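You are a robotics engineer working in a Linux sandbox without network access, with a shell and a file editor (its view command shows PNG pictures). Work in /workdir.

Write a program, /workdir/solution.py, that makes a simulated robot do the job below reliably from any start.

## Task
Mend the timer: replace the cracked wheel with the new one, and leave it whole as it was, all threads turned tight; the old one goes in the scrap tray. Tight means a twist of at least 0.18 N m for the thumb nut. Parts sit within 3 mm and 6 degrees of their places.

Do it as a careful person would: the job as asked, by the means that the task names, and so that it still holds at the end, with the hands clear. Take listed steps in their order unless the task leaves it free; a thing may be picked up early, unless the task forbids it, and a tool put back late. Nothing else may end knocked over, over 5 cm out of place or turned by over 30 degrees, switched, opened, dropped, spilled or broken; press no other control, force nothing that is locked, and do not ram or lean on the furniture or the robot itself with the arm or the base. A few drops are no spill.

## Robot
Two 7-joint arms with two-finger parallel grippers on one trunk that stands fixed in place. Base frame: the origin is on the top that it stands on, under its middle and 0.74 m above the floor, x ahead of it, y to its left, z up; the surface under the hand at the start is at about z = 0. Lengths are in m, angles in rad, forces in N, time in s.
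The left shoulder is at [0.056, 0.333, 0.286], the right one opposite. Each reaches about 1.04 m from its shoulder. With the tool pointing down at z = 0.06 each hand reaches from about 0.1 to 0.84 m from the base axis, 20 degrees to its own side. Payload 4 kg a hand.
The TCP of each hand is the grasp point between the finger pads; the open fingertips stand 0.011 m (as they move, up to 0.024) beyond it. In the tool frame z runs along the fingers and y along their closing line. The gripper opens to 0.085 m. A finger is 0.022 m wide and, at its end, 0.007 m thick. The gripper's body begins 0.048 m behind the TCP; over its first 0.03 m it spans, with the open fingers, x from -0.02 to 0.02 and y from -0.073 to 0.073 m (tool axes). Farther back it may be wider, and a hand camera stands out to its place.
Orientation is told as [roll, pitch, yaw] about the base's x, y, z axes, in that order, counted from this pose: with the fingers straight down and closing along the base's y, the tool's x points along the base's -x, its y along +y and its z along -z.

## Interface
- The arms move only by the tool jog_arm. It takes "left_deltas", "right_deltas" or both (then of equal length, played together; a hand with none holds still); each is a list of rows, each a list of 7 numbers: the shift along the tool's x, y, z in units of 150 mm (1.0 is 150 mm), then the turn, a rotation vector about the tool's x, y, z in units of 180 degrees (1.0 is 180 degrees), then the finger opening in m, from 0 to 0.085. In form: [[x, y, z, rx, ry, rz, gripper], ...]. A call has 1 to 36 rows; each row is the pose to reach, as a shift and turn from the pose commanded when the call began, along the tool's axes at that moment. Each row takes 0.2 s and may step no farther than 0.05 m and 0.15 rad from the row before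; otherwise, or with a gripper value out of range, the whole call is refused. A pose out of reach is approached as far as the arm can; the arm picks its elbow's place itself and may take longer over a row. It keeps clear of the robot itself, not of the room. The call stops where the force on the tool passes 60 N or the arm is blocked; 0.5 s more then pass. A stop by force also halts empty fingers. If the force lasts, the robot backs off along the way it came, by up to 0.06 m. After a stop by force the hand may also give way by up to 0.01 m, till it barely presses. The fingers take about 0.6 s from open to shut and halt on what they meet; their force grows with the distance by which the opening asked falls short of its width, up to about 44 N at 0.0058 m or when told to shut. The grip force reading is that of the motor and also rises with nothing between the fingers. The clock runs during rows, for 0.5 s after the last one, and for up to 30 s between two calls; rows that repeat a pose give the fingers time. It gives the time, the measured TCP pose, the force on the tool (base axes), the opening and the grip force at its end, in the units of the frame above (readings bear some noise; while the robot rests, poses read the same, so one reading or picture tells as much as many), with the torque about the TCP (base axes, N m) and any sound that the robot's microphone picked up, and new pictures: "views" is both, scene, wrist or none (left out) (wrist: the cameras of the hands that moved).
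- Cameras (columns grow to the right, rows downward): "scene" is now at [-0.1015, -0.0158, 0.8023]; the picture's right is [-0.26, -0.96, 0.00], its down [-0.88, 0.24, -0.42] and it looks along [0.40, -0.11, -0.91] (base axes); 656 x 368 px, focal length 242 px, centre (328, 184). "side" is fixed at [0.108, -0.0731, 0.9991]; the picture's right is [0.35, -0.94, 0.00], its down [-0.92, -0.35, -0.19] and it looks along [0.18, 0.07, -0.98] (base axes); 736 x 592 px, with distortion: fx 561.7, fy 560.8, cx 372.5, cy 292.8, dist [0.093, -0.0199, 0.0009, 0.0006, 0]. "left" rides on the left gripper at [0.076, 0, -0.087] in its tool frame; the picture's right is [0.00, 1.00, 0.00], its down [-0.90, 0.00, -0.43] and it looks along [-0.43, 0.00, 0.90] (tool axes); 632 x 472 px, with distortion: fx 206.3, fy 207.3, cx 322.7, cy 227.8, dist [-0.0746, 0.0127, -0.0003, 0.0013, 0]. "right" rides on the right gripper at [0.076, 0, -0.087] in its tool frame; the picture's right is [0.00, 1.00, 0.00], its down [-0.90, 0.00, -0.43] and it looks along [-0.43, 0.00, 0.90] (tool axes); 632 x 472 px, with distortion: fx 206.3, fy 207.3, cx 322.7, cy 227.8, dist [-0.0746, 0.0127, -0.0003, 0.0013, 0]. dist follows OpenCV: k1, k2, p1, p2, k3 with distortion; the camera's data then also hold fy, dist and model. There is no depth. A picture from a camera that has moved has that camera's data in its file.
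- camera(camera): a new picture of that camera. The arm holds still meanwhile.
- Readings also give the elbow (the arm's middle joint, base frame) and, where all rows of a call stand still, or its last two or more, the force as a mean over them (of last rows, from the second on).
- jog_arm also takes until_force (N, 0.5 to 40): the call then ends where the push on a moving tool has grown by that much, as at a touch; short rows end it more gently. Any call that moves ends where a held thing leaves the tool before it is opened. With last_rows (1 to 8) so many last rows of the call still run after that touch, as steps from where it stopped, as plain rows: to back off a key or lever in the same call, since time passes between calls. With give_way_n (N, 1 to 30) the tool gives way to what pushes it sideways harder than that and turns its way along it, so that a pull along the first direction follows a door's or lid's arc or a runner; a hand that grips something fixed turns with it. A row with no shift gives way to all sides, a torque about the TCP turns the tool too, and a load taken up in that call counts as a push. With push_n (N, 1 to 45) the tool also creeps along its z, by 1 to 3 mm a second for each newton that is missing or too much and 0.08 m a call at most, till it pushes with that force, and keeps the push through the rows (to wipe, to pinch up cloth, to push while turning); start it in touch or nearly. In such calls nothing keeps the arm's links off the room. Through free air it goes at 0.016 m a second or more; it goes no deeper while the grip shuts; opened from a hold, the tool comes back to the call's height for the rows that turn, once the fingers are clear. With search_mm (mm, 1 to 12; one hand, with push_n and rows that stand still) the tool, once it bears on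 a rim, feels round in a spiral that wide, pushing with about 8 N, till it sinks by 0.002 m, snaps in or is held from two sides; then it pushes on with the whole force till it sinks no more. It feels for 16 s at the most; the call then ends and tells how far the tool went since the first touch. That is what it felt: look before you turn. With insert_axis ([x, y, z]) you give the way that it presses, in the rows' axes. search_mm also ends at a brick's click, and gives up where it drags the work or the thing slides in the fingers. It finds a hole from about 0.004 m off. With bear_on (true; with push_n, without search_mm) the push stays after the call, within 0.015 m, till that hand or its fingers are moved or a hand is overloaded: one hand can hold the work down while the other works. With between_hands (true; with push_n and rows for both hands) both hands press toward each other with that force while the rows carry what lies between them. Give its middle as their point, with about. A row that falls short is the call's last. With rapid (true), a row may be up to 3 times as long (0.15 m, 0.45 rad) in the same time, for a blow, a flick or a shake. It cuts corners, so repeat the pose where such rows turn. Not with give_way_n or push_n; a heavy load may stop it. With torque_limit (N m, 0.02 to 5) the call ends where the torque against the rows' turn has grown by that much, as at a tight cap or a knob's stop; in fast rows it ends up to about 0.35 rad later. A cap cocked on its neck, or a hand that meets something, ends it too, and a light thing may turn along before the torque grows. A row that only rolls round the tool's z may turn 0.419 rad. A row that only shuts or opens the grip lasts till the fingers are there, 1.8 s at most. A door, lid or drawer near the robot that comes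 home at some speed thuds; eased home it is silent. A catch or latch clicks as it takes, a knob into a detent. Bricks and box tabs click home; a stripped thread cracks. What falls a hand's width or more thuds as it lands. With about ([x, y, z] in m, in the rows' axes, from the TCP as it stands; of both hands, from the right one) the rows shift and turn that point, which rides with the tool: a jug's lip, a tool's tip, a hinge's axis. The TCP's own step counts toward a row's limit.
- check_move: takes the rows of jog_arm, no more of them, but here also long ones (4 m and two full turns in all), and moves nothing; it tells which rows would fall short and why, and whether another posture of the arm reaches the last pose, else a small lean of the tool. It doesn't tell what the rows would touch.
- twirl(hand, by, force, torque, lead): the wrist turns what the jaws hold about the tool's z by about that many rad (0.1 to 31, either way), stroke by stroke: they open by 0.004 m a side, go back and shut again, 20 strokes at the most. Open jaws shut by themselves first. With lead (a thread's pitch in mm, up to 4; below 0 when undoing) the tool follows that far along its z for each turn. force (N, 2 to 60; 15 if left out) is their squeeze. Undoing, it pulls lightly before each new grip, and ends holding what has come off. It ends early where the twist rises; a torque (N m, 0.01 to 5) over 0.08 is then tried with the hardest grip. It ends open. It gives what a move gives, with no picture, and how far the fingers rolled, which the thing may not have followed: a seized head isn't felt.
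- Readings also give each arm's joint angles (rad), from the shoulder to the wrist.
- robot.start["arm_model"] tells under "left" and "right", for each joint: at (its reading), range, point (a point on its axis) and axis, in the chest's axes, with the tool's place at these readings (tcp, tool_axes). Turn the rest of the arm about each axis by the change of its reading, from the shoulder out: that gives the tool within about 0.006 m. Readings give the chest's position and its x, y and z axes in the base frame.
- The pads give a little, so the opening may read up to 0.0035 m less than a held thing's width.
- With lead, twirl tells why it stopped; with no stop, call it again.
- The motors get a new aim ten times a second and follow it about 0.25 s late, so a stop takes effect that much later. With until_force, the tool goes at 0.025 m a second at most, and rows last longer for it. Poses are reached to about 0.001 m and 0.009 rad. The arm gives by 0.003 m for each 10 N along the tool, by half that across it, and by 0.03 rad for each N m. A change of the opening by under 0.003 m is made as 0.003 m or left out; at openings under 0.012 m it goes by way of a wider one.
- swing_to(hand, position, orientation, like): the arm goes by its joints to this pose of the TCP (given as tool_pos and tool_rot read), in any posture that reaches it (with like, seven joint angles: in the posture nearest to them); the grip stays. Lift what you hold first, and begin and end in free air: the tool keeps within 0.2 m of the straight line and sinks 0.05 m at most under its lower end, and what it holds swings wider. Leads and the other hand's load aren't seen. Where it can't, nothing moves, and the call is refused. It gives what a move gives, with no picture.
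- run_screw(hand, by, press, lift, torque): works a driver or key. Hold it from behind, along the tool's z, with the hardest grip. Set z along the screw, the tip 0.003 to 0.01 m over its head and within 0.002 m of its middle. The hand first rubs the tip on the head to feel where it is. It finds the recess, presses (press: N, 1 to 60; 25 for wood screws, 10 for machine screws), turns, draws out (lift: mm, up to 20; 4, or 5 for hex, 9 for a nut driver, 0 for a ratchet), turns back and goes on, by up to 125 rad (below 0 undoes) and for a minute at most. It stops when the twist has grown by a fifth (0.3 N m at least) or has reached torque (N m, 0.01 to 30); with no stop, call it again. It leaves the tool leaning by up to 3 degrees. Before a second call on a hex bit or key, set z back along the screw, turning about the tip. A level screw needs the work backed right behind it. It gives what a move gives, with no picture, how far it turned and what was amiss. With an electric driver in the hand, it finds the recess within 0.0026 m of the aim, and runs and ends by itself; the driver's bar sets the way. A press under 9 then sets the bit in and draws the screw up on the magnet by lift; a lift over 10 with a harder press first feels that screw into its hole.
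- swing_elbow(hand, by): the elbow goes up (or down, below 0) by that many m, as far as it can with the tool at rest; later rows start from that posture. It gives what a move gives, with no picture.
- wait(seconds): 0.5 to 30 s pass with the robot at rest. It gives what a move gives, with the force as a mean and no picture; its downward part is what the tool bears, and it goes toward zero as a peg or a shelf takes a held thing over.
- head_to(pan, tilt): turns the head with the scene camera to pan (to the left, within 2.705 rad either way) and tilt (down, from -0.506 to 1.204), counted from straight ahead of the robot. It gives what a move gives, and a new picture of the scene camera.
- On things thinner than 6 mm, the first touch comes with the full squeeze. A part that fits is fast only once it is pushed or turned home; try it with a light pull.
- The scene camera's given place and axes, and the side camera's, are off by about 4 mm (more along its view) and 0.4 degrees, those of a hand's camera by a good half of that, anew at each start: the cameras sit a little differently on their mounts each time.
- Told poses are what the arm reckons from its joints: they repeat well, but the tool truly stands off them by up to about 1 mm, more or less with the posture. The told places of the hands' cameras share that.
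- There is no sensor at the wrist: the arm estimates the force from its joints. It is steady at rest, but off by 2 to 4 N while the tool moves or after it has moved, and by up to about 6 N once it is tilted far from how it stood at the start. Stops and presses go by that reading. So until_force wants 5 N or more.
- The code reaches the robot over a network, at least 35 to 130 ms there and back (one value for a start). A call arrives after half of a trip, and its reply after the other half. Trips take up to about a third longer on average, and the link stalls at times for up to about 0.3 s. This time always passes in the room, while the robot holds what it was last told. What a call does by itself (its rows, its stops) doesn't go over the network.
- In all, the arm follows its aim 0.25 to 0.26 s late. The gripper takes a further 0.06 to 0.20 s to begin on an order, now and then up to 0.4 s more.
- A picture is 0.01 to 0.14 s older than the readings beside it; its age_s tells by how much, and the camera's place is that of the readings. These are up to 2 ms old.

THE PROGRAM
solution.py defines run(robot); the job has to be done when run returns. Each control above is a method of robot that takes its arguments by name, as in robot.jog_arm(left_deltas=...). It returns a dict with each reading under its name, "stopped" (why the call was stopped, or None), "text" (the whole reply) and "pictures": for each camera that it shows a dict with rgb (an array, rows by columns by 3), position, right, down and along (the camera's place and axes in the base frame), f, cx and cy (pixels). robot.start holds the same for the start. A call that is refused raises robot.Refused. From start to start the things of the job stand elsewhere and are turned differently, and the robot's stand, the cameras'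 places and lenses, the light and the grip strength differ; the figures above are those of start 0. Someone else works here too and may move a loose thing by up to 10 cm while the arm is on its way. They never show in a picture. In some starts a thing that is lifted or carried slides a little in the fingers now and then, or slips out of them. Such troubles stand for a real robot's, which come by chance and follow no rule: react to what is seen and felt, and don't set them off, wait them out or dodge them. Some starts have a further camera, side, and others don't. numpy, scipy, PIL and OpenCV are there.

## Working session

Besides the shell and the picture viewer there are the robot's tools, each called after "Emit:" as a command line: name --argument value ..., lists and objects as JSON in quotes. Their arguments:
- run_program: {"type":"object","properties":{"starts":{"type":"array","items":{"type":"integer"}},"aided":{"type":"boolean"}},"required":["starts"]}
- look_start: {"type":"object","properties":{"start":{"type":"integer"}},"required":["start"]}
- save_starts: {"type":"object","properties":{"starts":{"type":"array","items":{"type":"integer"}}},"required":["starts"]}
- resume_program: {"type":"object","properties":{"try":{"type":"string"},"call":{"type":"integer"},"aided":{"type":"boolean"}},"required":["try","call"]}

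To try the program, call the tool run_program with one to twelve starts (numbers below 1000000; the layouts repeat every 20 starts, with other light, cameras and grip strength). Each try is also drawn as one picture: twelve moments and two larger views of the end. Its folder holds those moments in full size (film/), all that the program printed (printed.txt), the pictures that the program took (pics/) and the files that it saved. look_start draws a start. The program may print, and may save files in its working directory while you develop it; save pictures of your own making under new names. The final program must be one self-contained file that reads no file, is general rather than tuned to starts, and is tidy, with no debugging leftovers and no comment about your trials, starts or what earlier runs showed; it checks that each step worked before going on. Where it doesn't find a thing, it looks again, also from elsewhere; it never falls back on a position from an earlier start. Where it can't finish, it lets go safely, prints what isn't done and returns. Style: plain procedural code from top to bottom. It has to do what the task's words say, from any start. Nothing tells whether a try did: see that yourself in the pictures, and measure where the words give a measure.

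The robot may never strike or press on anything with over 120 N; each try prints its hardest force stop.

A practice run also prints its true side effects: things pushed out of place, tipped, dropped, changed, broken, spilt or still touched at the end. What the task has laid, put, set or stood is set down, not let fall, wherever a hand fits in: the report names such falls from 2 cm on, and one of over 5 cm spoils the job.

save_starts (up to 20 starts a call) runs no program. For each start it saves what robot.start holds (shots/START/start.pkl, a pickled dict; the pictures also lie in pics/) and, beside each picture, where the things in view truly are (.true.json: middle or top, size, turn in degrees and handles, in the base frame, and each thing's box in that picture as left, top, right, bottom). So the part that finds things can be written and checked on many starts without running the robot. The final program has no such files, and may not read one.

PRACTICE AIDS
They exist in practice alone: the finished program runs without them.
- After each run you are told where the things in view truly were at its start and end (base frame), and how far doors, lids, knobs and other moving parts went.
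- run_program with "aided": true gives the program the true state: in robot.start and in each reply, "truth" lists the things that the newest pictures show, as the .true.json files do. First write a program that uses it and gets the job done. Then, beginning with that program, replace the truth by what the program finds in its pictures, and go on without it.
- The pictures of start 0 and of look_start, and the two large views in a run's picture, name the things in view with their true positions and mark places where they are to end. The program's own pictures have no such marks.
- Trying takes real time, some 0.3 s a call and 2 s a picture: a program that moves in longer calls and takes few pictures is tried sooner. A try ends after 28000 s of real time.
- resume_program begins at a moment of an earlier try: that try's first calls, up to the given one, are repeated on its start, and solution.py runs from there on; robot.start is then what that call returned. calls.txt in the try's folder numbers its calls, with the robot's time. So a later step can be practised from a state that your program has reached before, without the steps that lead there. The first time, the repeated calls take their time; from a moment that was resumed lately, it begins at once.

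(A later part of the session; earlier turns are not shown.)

```bash
cd /workdir; mkdir -p v; cat > /tmp/m.py <<'E'
import cv2,pickle,numpy as np
ims=[]
for s in range(20):
    st=pickle.load(open(f'shots/{s}/start.pkl','rb'))
    ims.append(cv2.resize(st['pictures']['side']['rgb'][:,:,::-1],None,fx=.55,fy=.55,interpolation=cv2.INTER_AREA))
cv2.imwrite('v/side_all.png',np.vstack([np.hstack(ims[i*5:i*5+5]) for i in range(4)]))
ims=[]
for s in range(20):
    st=pickle.load(open(f'shots/{s}/start.pkl','rb'))
    ims.append(cv2.resize(st['pictures']['scene']['rgb'][:,:,::-1],None,fx=.75,fy=.75,interpolation=cv2.INTER_AREA))
cv2.imwrite('v/scene_all.png',np.vstack([np.hstack(ims[i*4:i*4+4]) for i in range(5)]))
E
python3 /tmp/m.py
```

```text
(no output)
```

View /workdir/v/side_all.png

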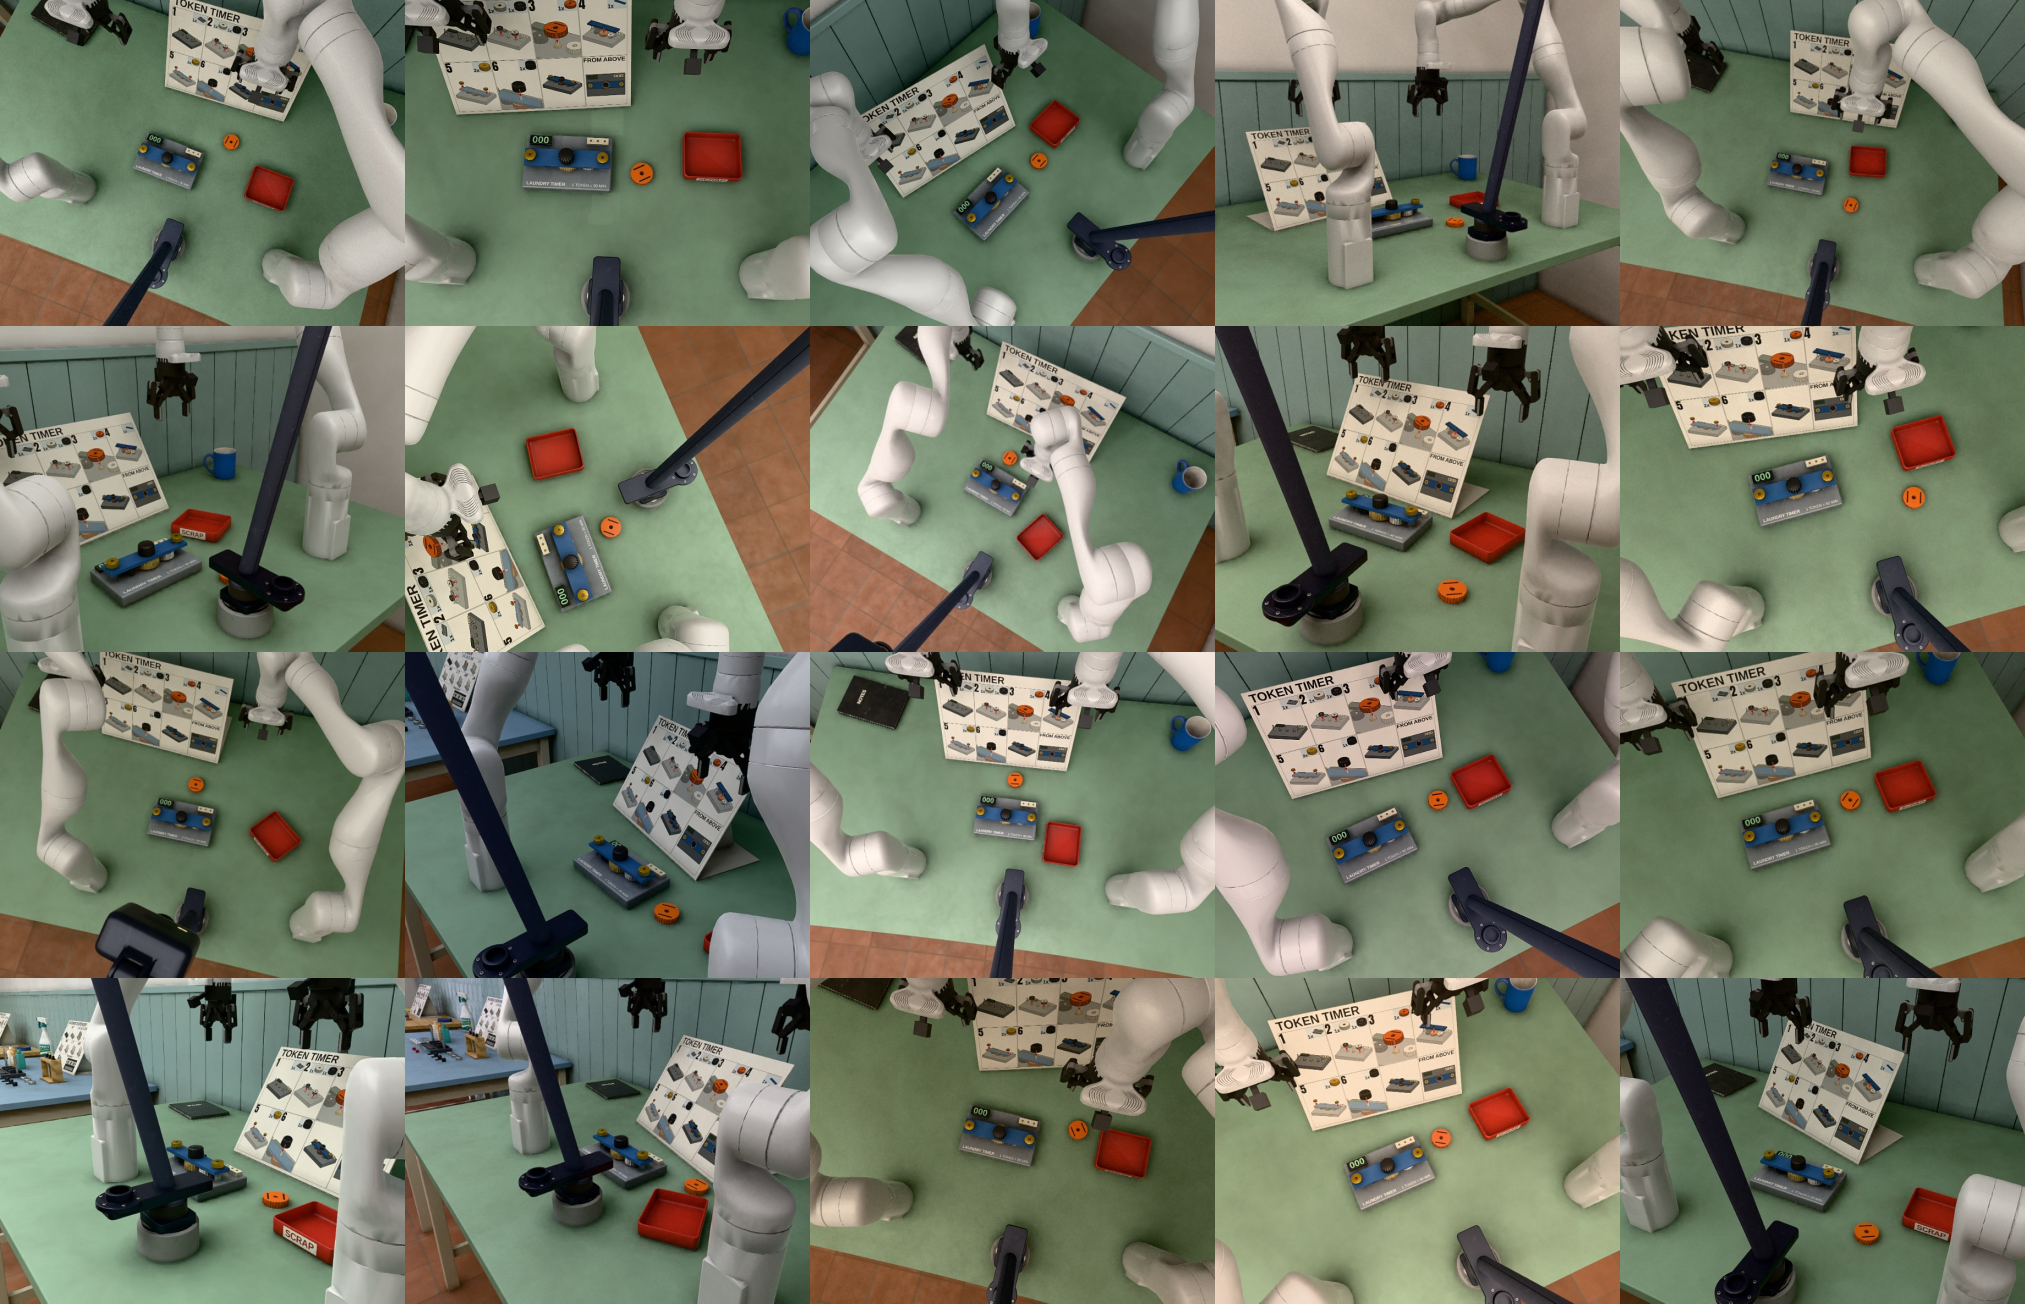

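View /workdir/v/scene_all.png

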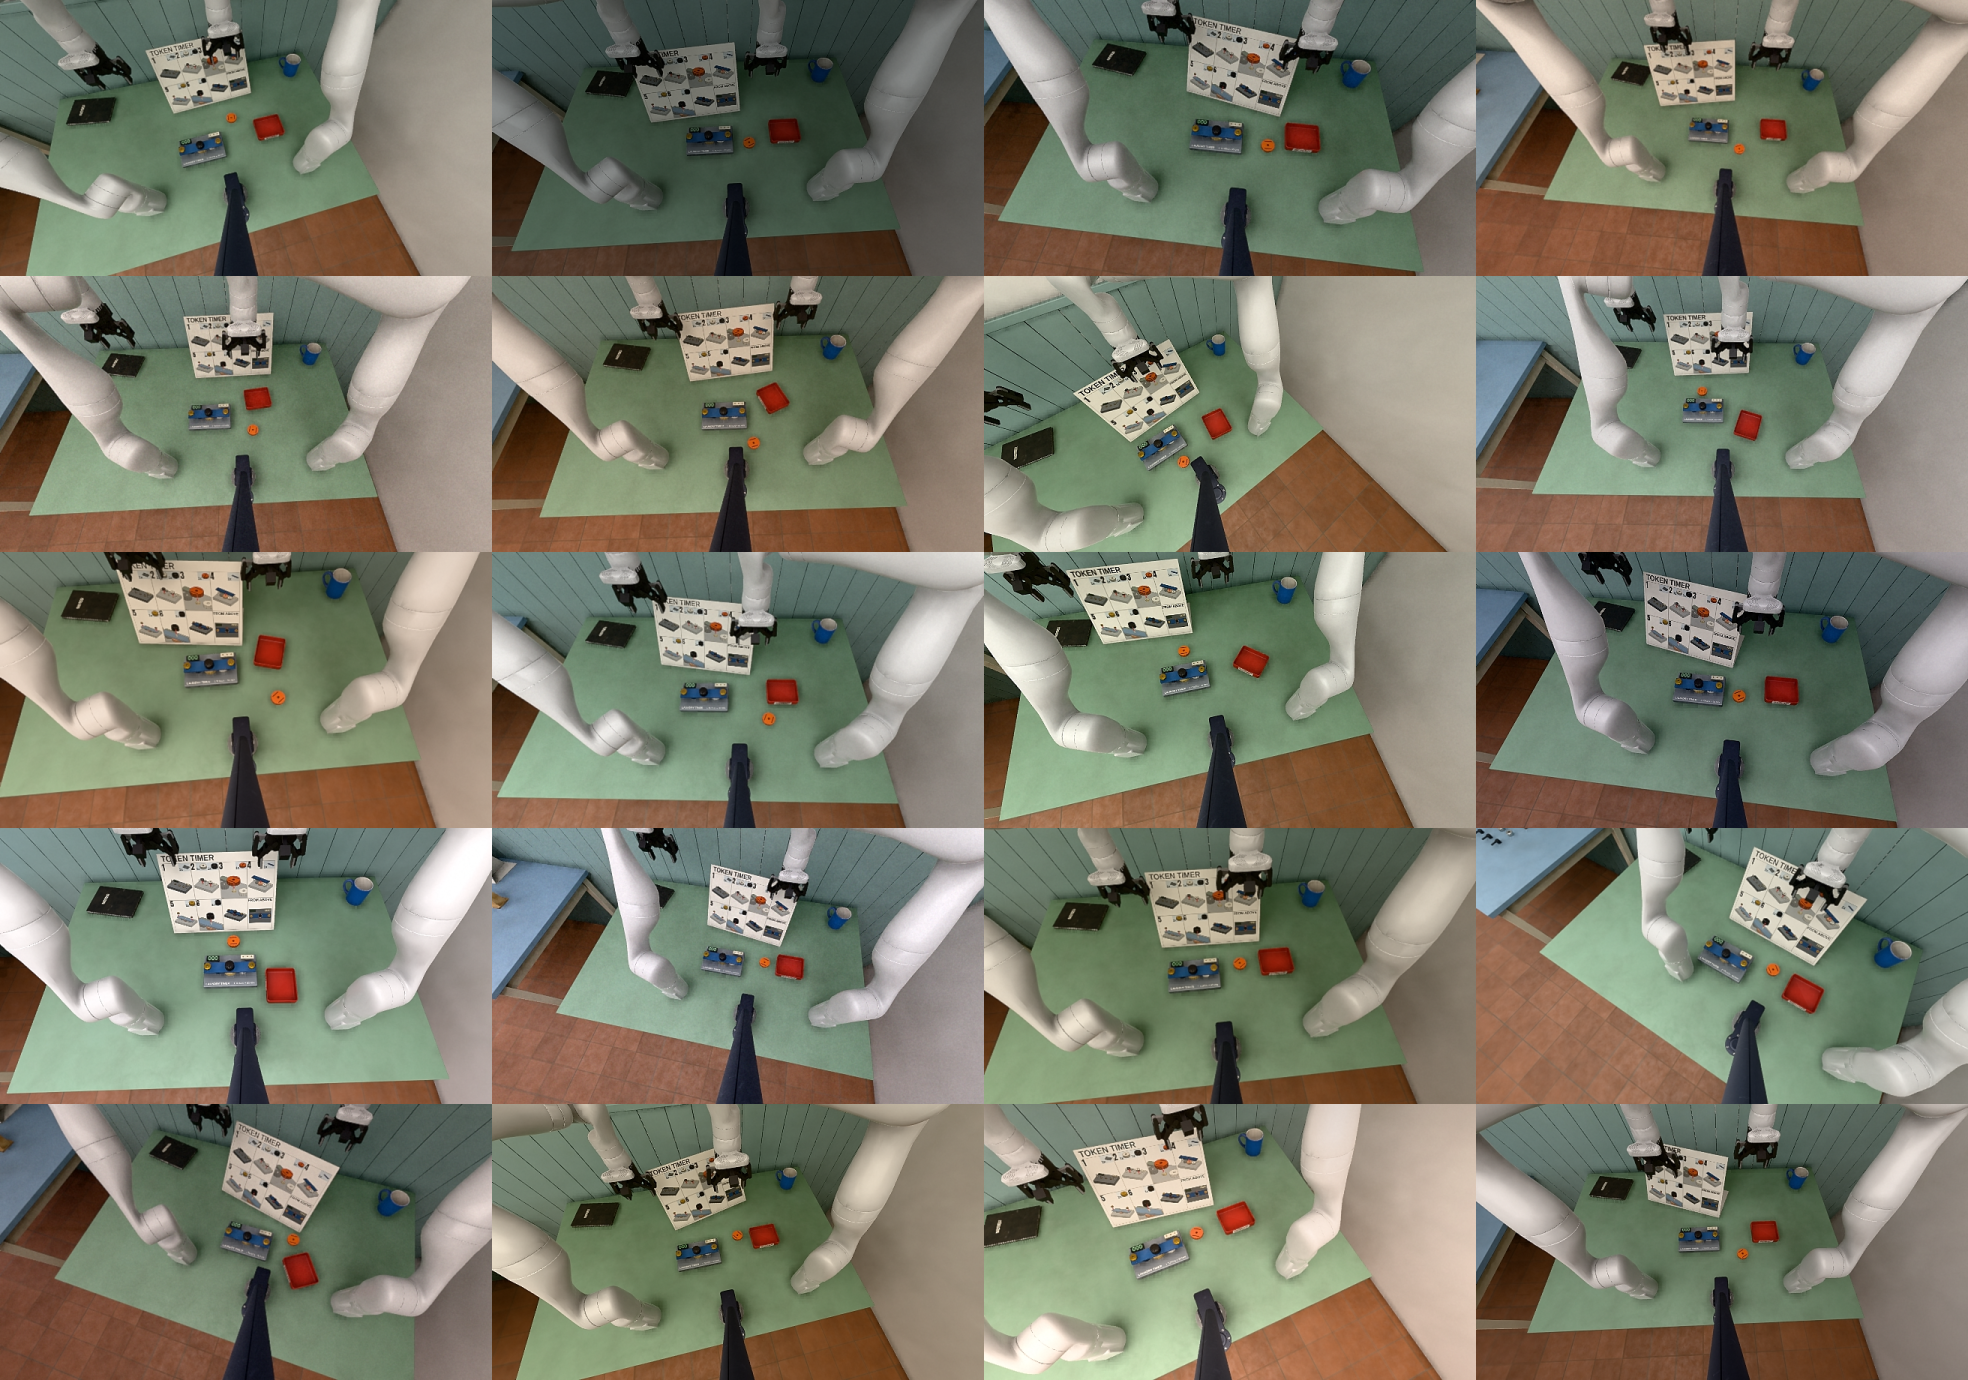

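```bash
cd /workdir; mkdir -p dev; cat > dev/lib0.py <<'E'
import numpy as np, cv2, pickle
from scipy.spatial.transform import Rotation as Rot
R0=np.diag([-1.,1.,-1.])
S={}
def upd(r):
    S['r']=r
    return r
def rot(rpy): return Rot.from_euler('xyz',rpy).as_matrix()@R0
def pose(h):
    r=S['r']; return np.array(r[h+'_tool_pos'],float), rot(r[h+'_tool_rot'])
def init(robot):
    S['robot']=robot; upd(robot.start)
    for h in('left','right'):
        S[h]=pose(h); S[h+'g']=min(0.085,robot.start[h+'_width'])
def move(h,p=None,R=None,g=None,step=0.03,astep=0.14,hold=0,**kw):
    p0,Rc=S[h]
    p=p0 if p is None else np.array(p,float); R=Rc if R is None else R
    g=S[h+'g'] if g is None else g
    d=Rc.T@(p-p0); rv=Rot.from_matrix(Rc.T@R).as_rotvec()
    n=int(max(1,np.ceil(np.linalg.norm(d)/step),np.ceil(np.linalg.norm(rv)/astep)))
    if n+hold>36:
        move(h,p0+(p-p0)/2,Rc@Rot.from_rotvec(rv/2).as_matrix(),g,step,astep,**kw)
        return move(h,p,R,g,step,astep,hold,**kw)
    rows=[list(d*min(i,n)/n/0.15)+list(rv*min(i,n)/n/np.pi)+[g] for i in range(1,n+1+hold)]
    r=upd(S['robot'].jog_arm(**{h+'_deltas':[[float(x) for x in a] for a in rows]},**kw))
    S[h]=(p,R); S[h+'g']=g
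    if r['stopped']: S[h]=pose(h)
    show(h,'move',p)
    return r
def show(h,tag,p=None):
    r=S['r']
    print(tag,h,'t',r['t'],'aim',None if p is None else np.round(p,4),'pos',r[h+'_tool_pos'],'rot',r[h+'_tool_rot'],'F',r[h+'_contact_force'],'M',r[h+'_moment'],'w',r[h+'_width'],'gf',r[h+'_finger_force'],'stop',r['stopped'])
def pic(c):
    r=S['robot'].camera(camera=c)
    return r['pictures'][c]
def truth(r,name):
    return [t for t in r['truth'] if t['name']==name]
E
cat > dev/e1.py <<'E'
def run(robot):
    init(robot)
    print(type(robot.start.get('truth')), robot.start.get('truth'))
    h='right'
    move(h,[0.35,-0.05,0.33])
    move('left',[0.35,0.45,0.33])
    # leaflet
    for y in (-0.09,0.0,0.1):
        move(h,[0.46,y,0.23],rot([0,-0.55,0]))
        pic(h)
    for y in (0.1,0.0,-0.09):
        move(h,[0.44,y,0.13],rot([0,-0.55,0]))
        pic(h)
    move(h,[0.30,0.1,0.2],rot([0,0,0])); r=robot.camera(camera=h); print(r['text']); print(r.keys())
    move(h,[0.24,0.1,0.11],rot([0,0,0])); pic(h)
    move(h,[0.24,0.02,0.10],rot([0,0,0])); pic(h)
    move(h,[0.28,0.1,0.11],rot([0,0,0])); pic(h)
    move(h,[0.24,0.1,0.13],rot([0,0,np.pi/2])); pic(h)
    move(h,[0.24,0.02,0.12],rot([0,-0.7,np.pi/2])); pic(h)
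    move(h,[0.24,0.0,0.15],rot([0,0,0]))
    move(h,[0.372,-0.067,0.12])
    move(h,[0.372,-0.067,0.04]); pic(h)
    move(h,[0.372,-0.067,0.2])
    print(robot.jog_arm(right_deltas=[[0,0,0,0,0,0,0.085]],views='both')['text'])
E
cat dev/lib0.py dev/e1.py > solution.py
```

```text
(no output)
```

Emit:
run_program --starts '[0]' --aided true

```text
start 0: the program ran to its end; ended at 37 s after 32 calls; force stops 0; side effects: none; picture: runs/002_start0/film.png
truly, at the start (base frame, m): timer bridge middle [0.24, 0.1, 0.05], turned -90.0 degrees; ratchet gear middle [0.24, 0.145, 0.037], turned -90.0 degrees; new wheel middle [0.372, -0.067, 0.007], turned 174.0 degrees; timer gear middle [0.24, 0.053, 0.037], turned -90.0 degrees; thumb nut middle [0.24, 0.18, 0.061], turned -90.0 degrees; thumb nut middle [0.24, 0.02, 0.061], turned -90.0 degrees; winding knob middle [0.24, 0.1, 0.066], turned -90.0 degrees; cracked wheel middle [0.24, 0.1, 0.037], turned -90.0 degrees; meter scrap top [0.27, -0.23, 0.004], turned -90.0 degrees; leaflet middle [0.586, 0.009, 0.133], turned -87.0 degrees; scrap tray middle [0.27, -0.23, 0.015], turned -90.0 degrees; token timer chassis middle [0.24, 0.1, 0.034], turned -90.0 degrees
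truly, at the end (base frame, m): timer bridge middle [0.24, 0.1, 0.05], turned -90.0 degrees; ratchet gear middle [0.24, 0.145, 0.037], turned -90.0 degrees; new wheel middle [0.372, -0.067, 0.007], turned 174.0 degrees; timer gear middle [0.24, 0.053, 0.037], turned -90.0 degrees; thumb nut middle [0.24, 0.18, 0.061], turned -90.0 degrees; thumb nut middle [0.24, 0.02, 0.061], turned -90.0 degrees; winding knob middle [0.24, 0.1, 0.066], turned -90.0 degrees; cracked wheel middle [0.24, 0.1, 0.037], turned -90.0 degrees; meter scrap top [0.27, -0.23, 0.004], turned -90.0 degrees; leaflet middle [0.586, 0.009, 0.133], turned -87.0 degrees; scrap tray middle [0.27, -0.23, 0.015], turned -90.0 degrees; token timer chassis middle [0.24, 0.1, 0.034], turned -90.0 degrees; repairs book middle [0.6, 0.62, 0.007], turned -10.0 degrees
 0.0, 0.002] F [0.3, 0.1, -2.2] M [-0.06, -0.36, 0.12] w 0.0853 gf 0.0 stop None
taken
dict_keys(['stopped', 'text', 'taken', 'truth', 'pictures'])
move right t 17.8 aim [0.24 0.1  0.11] pos [0.2401, 0.1002, 0.1094] rot [0.002, -0.002, 0.002] F [0.2, 1.7, -1.1] M [-0.18, -0.03, -0.1] w 0.0853 gf 0.0 stop None
move right t 19.8 aim [0.24 0.02 0.1 ] pos [0.2394, 0.0208, 0.1002] rot [0.002, 0.0, 0.002] F [1.3, 0.9, -0.4] M [-0.28, -0.06, 0.07] w 0.0853 gf 0.0 stop None
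move right t 21.9 aim [0.28 0.1  0.11] pos [0.2802, 0.0996, 0.1108] rot [0.002, 0.0, 0.002] F [-1.4, 0.4, -1.1] M [0.13, -0.29, -0.13] w 0.0853 gf 0.1 stop None
move right t 25.0 aim [0.24 0.1  0.13] pos [0.2403, 0.1001, 0.1303] rot [0.004, -0.002, 1.571] F [1.2, 0.6, -0.7] M [-0.01, 0.12, -0.05] w 0.0853 gf 0.1 stop None
move right t 27.9 aim [0.24 0.02 0.12] pos [0.2406, 0.0199, 0.1208] rot [0.0, -0.703, 1.573] F [-0.7, -0.5, 0.7] M [-0.07, -0.3, -0.08] w 0.0853 gf 0.1 stop None
move right t 31.1 aim [0.24 0.   0.15] pos [0.2397, 0.0002, 0.1508] rot [0.0, -0.003, -0.002] F [-0.2, 0.6, -1.8] M [0.0, -0.09, 0.12] w 0.0853 gf 0.0 stop None
move right t 32.9 aim [ 0.372 -0.067  0.12 ] pos [0.3723, -0.0669, 0.1203] rot [0.002, 0.0, 0.0] F [-1.4, 0.9, -1.1] M [-0.16, -0.32, 0.19] w 0.0853 gf 0.1 stop None
move right t 34.0 aim [ 0.372 -0.067  0.04 ] pos [0.3714, -0.067, 0.0403] rot [0.0, 0.002, 0.002] F [0.3, 0.3, 0.2] M [0.11, -0.16, -0.05] w 0.0853 gf 0.0 stop None
move right t 36.6 aim [ 0.372 -0.067  0.2  ] pos [0.3719, -0.0665, 0.1998] rot [0.002, 0.002, 0.0] F [-0.2, 1.7, -0.8] M [-0.26, -0.15, 0.01] w 0.0853 gf 0.0 stop None
t: 37.3
left_tool_pos: [0.3495, 0.4501, 0.3303]
left_tool_rot: [-0.002, 0.0, 0.002]
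left_contact_force: [0.4, -2.0, -1.6]
left_mean force: [0.52, -1.85, -1.41]
left_moment: [0.26, 0.12, -0.03]
left_width: 0.0853
left_finger_force: 0.0
left_joint angles: [-1.466, 0.709, -1.913, 1.742, 0.661, 1.656, 2.663]
left_elbow: [0.0741, 0.599, 0.6089]
right_tool_pos: [0.372, -0.0665, 0.1999]
right_tool_rot: [0.002, 0.0, 0.0]
right_contact_force: [-0.2, 1.5, -0.8]
right_mean force: [-0.22, 1.7, -0.86]
right_moment: [-0.23, -0.16, 0.01]
right_width: 0.0853
right_finger_force: 0.0
right_joint angles: [-0.096, 0.75, -1.344, 1.77, 0.768, 1.269, 1.695]
right_elbow: [0.34, -0.3671, 0.598]
right joints allow a turn about the tool's z of: [5.585, -1.745]
chest position: [-0.0001, -0.0001, 0.2859]
chest axes: [[1.0, 0.0, 0.0], [0.0, 1.0, 0.0], [0.0, 0.0, 1.0]]
head pan, tilt: [-0.265, 1.141]
```

```bash
cd /workdir; ls runs/002_start0 runs/002_start0/pics; cat runs/002_start0/calls.txt | head -40; cat > dev/mont.py <<'E'
import cv2,sys,numpy as np
def mont(out,files,cols=3,sc=1.0,rot=False,crop=None):
    ims=[]
    for f in files:
        a=cv2.imread(f)
        if crop: a=a[crop[1]:crop[3],crop[0]:crop[2]]
        if rot: a=a[::-1,::-1].copy()
        a=cv2.resize(a,None,fx=sc,fy=sc,interpolation=cv2.INTER_CUBIC if sc>1 else cv2.INTER_AREA)
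        cv2.putText(a,f.split('/')[-1][:-4],(3,14),0,0.5,(255,255,0),1)
        ims.append(a)
    H=max(a.shape[0] for a in ims);W=max(a.shape[1] for a in ims)
    ims=[cv2.copyMakeBorder(a,0,H-a.shape[0],0,W-a.shape[1],0) for a in ims]
    while len(ims)%cols: ims.append(ims[0]*0)
    cv2.imwrite(out,np.vstack([np.hstack(ims[i:i+cols]) for i in range(0,len(ims),cols)]))
if __name__=='__main__':
    import argparse
    p=argparse.ArgumentParser();p.add_argument('out');p.add_argument('files',nargs='+');p.add_argument('-c',type=int,default=3);p.add_argument('-s',type=float,default=1);p.add_argument('-r',action='store_true');p.add_argument('-k',default=None)
    a=p.parse_args(); mont(a.out,a.files,a.c,a.s,a.r,[int(x) for x in a.k.split(',')] if a.k else None)
E
python3 dev/mont.py v/a.png $(ls runs/002_start0/pics/*right.png | head -7 | tail -6) -c 3 -r
```

```text
runs/002_start0:
calls.txt
film
film.png
pics
printed.txt
solution.py

runs/002_start0/pics:
000_left.json
000_left.png
000_right.json
000_right.png
000_scene.json
000_scene.png
000_side.json
000_side.png
004_right.json
004_right.png
007_right.json
007_right.png
009_right.json
009_right.png
011_right.json
011_right.png
013_right.json
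013_right.png
016_right.json
016_right.png
018_right.json
018_right.png
021_right.json
021_right.png
023_right.json
023_right.png
025_right.json
025_right.png
028_right.json
028_right.png
030_right.json
030_right.png
035_right.json
035_right.png
038_right.json
038_right.png
038_scene.json
038_scene.png
1 1.4 s jog_arm
2 3.1 s jog_arm
3 4.9 s jog_arm
4 4.9 s camera
5 6.9 s jog_arm
6 6.9 s camera
7 8.3 s jog_arm
8 8.3 s camera
9 9.7 s jog_arm
10 9.7 s camera
11 11.8 s jog_arm
12 11.9 s camera
13 13.2 s jog_arm
14 13.2 s camera
15 16.4 s jog_arm
16 16.4 s camera
17 17.8 s jog_arm
18 17.9 s camera
19 19.8 s jog_arm
20 19.8 s camera
21 21.9 s jog_arm
22 22.0 s camera
23 25.0 s jog_arm
24 25.0 s camera
25 27.9 s jog_arm
26 27.9 s camera
27 31.1 s jog_arm
28 32.9 s jog_arm
29 34.0 s jog_arm
30 34.1 s camera
31 36.6 s jog_arm
32 37.3 s jog_arm
```

View /workdir/v/a.png

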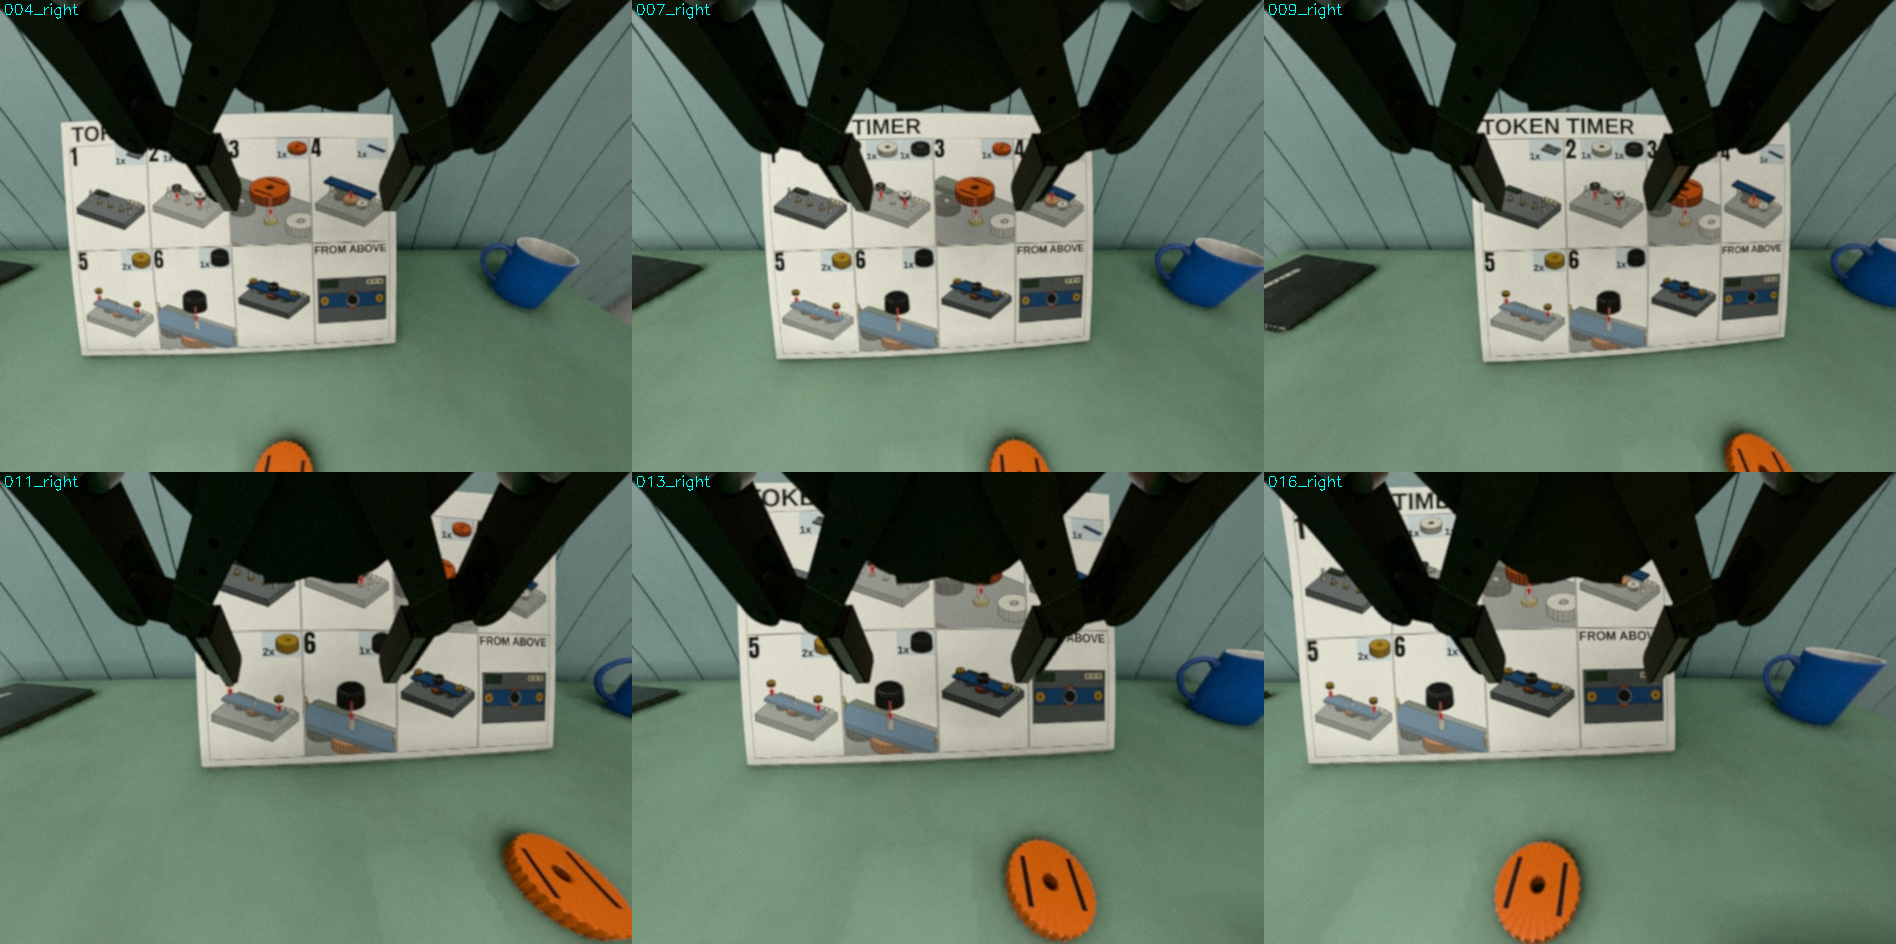

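```bash
cd /workdir; python3 dev/mont.py v/a.png runs/002_start0/pics/{018,021,023,025,028,030,035}_right.png -c 3 -r;  python3 dev/mont.py v/b.png shots/1/pics/000_side.png -c 1 -s 4 -k 20,0,440,220; python3 dev/mont.py v/c.png runs/002_start0/pics/007_right.png -c 1 -s 5 -k 150,110,510,350 -r
```

```text
(no output)
```

View /workdir/v/a.png

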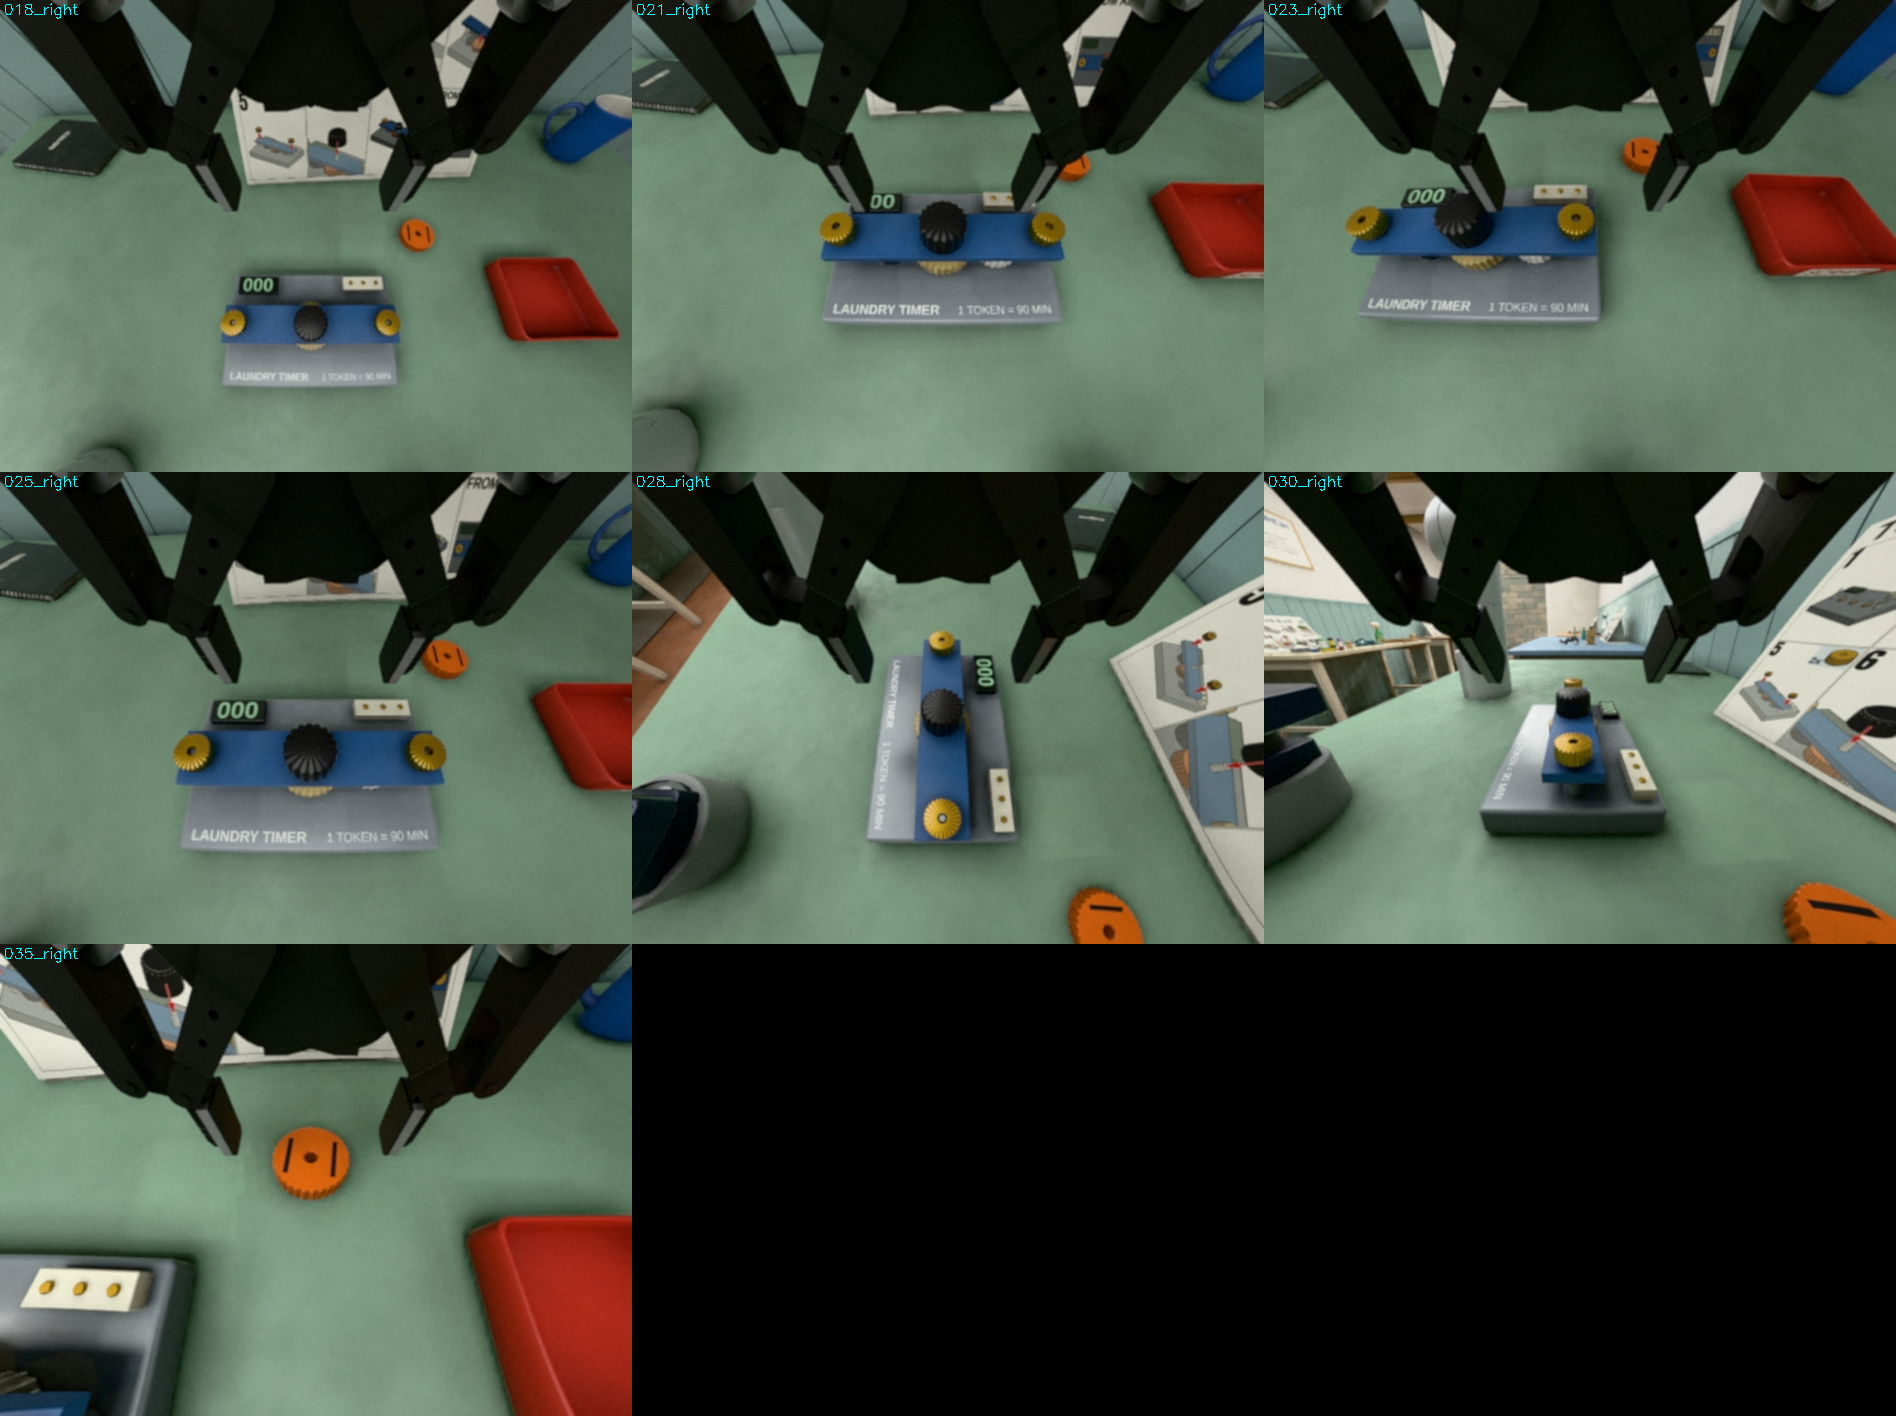

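View /workdir/v/b.png

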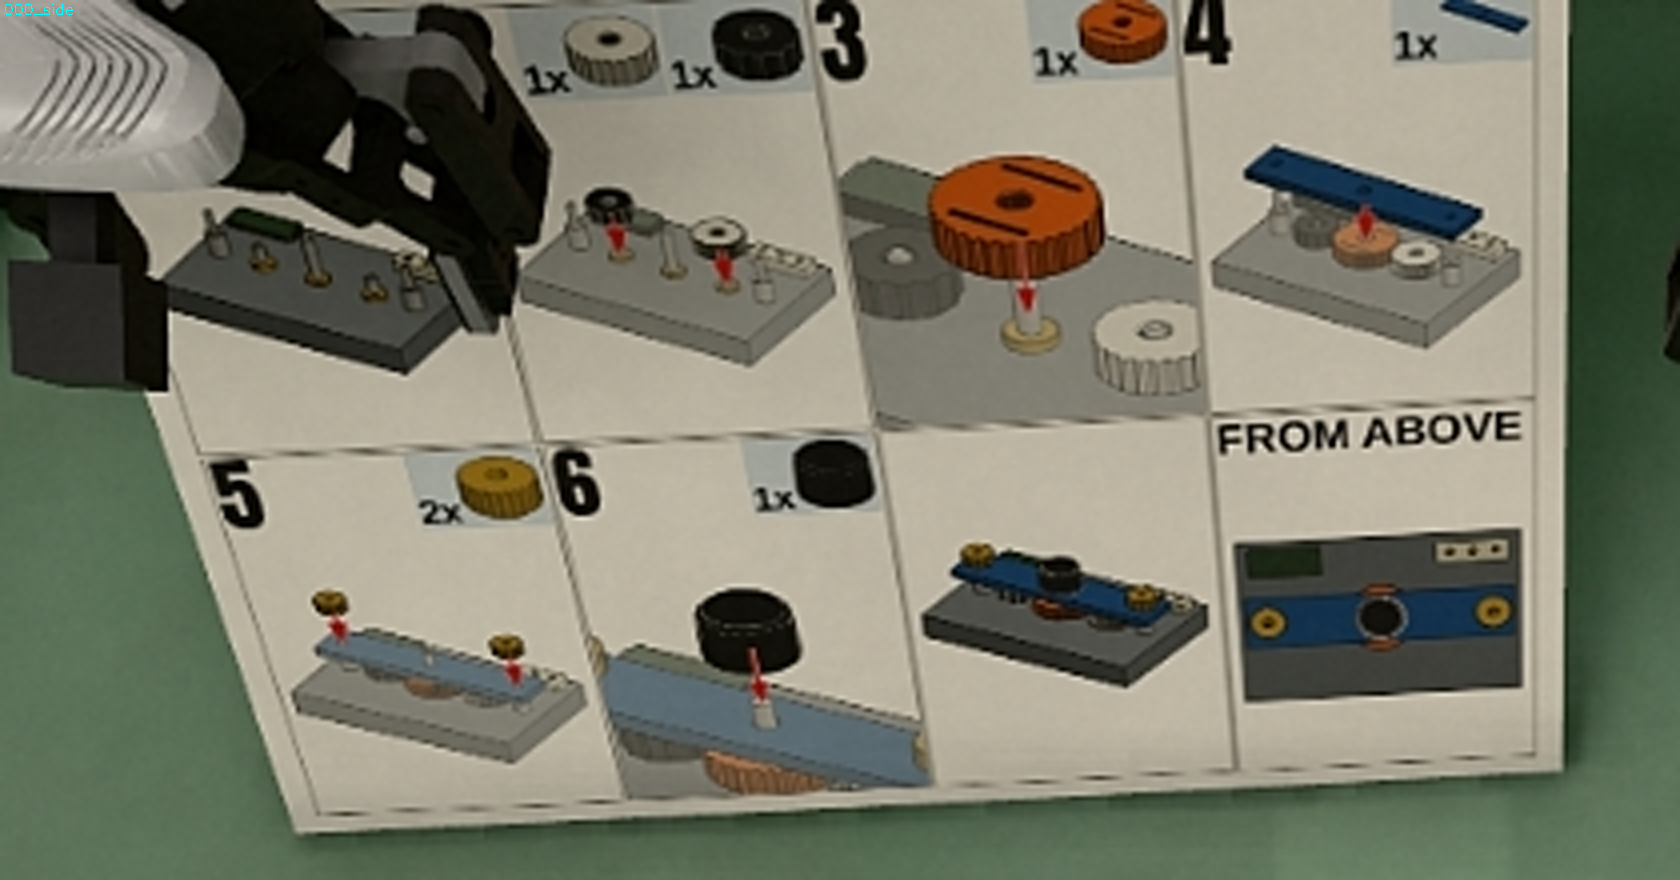

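```bash
cd /workdir; cat > dev/e2.py <<'E'
def tr(names=('thumb nut','winding knob','timer bridge')):
    r=S['robot'].camera(camera='right')
    for t in r['truth']:
        if t['name'] in names: print('    TRUE',t['name'],t['centre'],t['yaw'],t['tilt'],t['foot_top_z'])
def txt(r):
    print('   TEXT',[l for l in r['text'].split('\n') if not l.startswith(('left','chest','head','right_tool','right_elbow','right_contact','right_width','right_finger','right_moment'))])
def run(robot):
    init(robot)
    h='right'
    move(h,[0.35,-0.05,0.33])
    move('left',[0.35,0.55,0.33])
    move(h,[0.3,0.3,0.25])
    move(h,[0.3,0.3,0.05])
    for g in (0.085,0.06,0.052,0.04,0.026):
        move(h,[0.3,0.3,0.032],g=g,hold=3)
        r=move(h,[0.3,0.3,0.0],step=0.001,until_force=5); txt(r)
        r=upd(robot.wait(seconds=0.5)); show(h,'rest')
        move(h,[0.3,0.3,0.032])
    move(h,[0.3,0.3,0.13],g=0.06)
    move(h,[0.24,0.1,0.13])
    move(h,[0.24,0.1,0.082],step=0.01); tr()
    r=move(h,g=0.0); txt(r); tr()
    for z in (0.084,0.086,0.088,0.091,0.095,0.1,0.12):
        r=move(h,[0.24,0.1,z],step=0.002); txt(r); tr(('winding knob','token timer chassis'))
    move(h,[0.3,0.3,0.12],step=0.02)
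    move(h,[0.3,0.3,0.04],step=0.02)
    r=move(h,[0.3,0.3,0.02],step=0.001,until_force=5); txt(r); tr()
    move(h,g=0.05); tr()
    move(h,[0.3,0.3,0.12],g=0.05); tr()
    move(h,[0.24,0.02,0.12],g=0.04)
    move(h,[0.24,0.02,0.081],step=0.01); tr()
    for i in range(8):
        r=upd(robot.twirl(hand=h,by=-3.14,force=30,lead=-1.5)); show(h,'twirl'); txt(r); tr(('thumb nut',))
        if r['right_width']<0.027: break
E
cat dev/lib0.py dev/e2.py > solution.py
```

```text
(no output)
```

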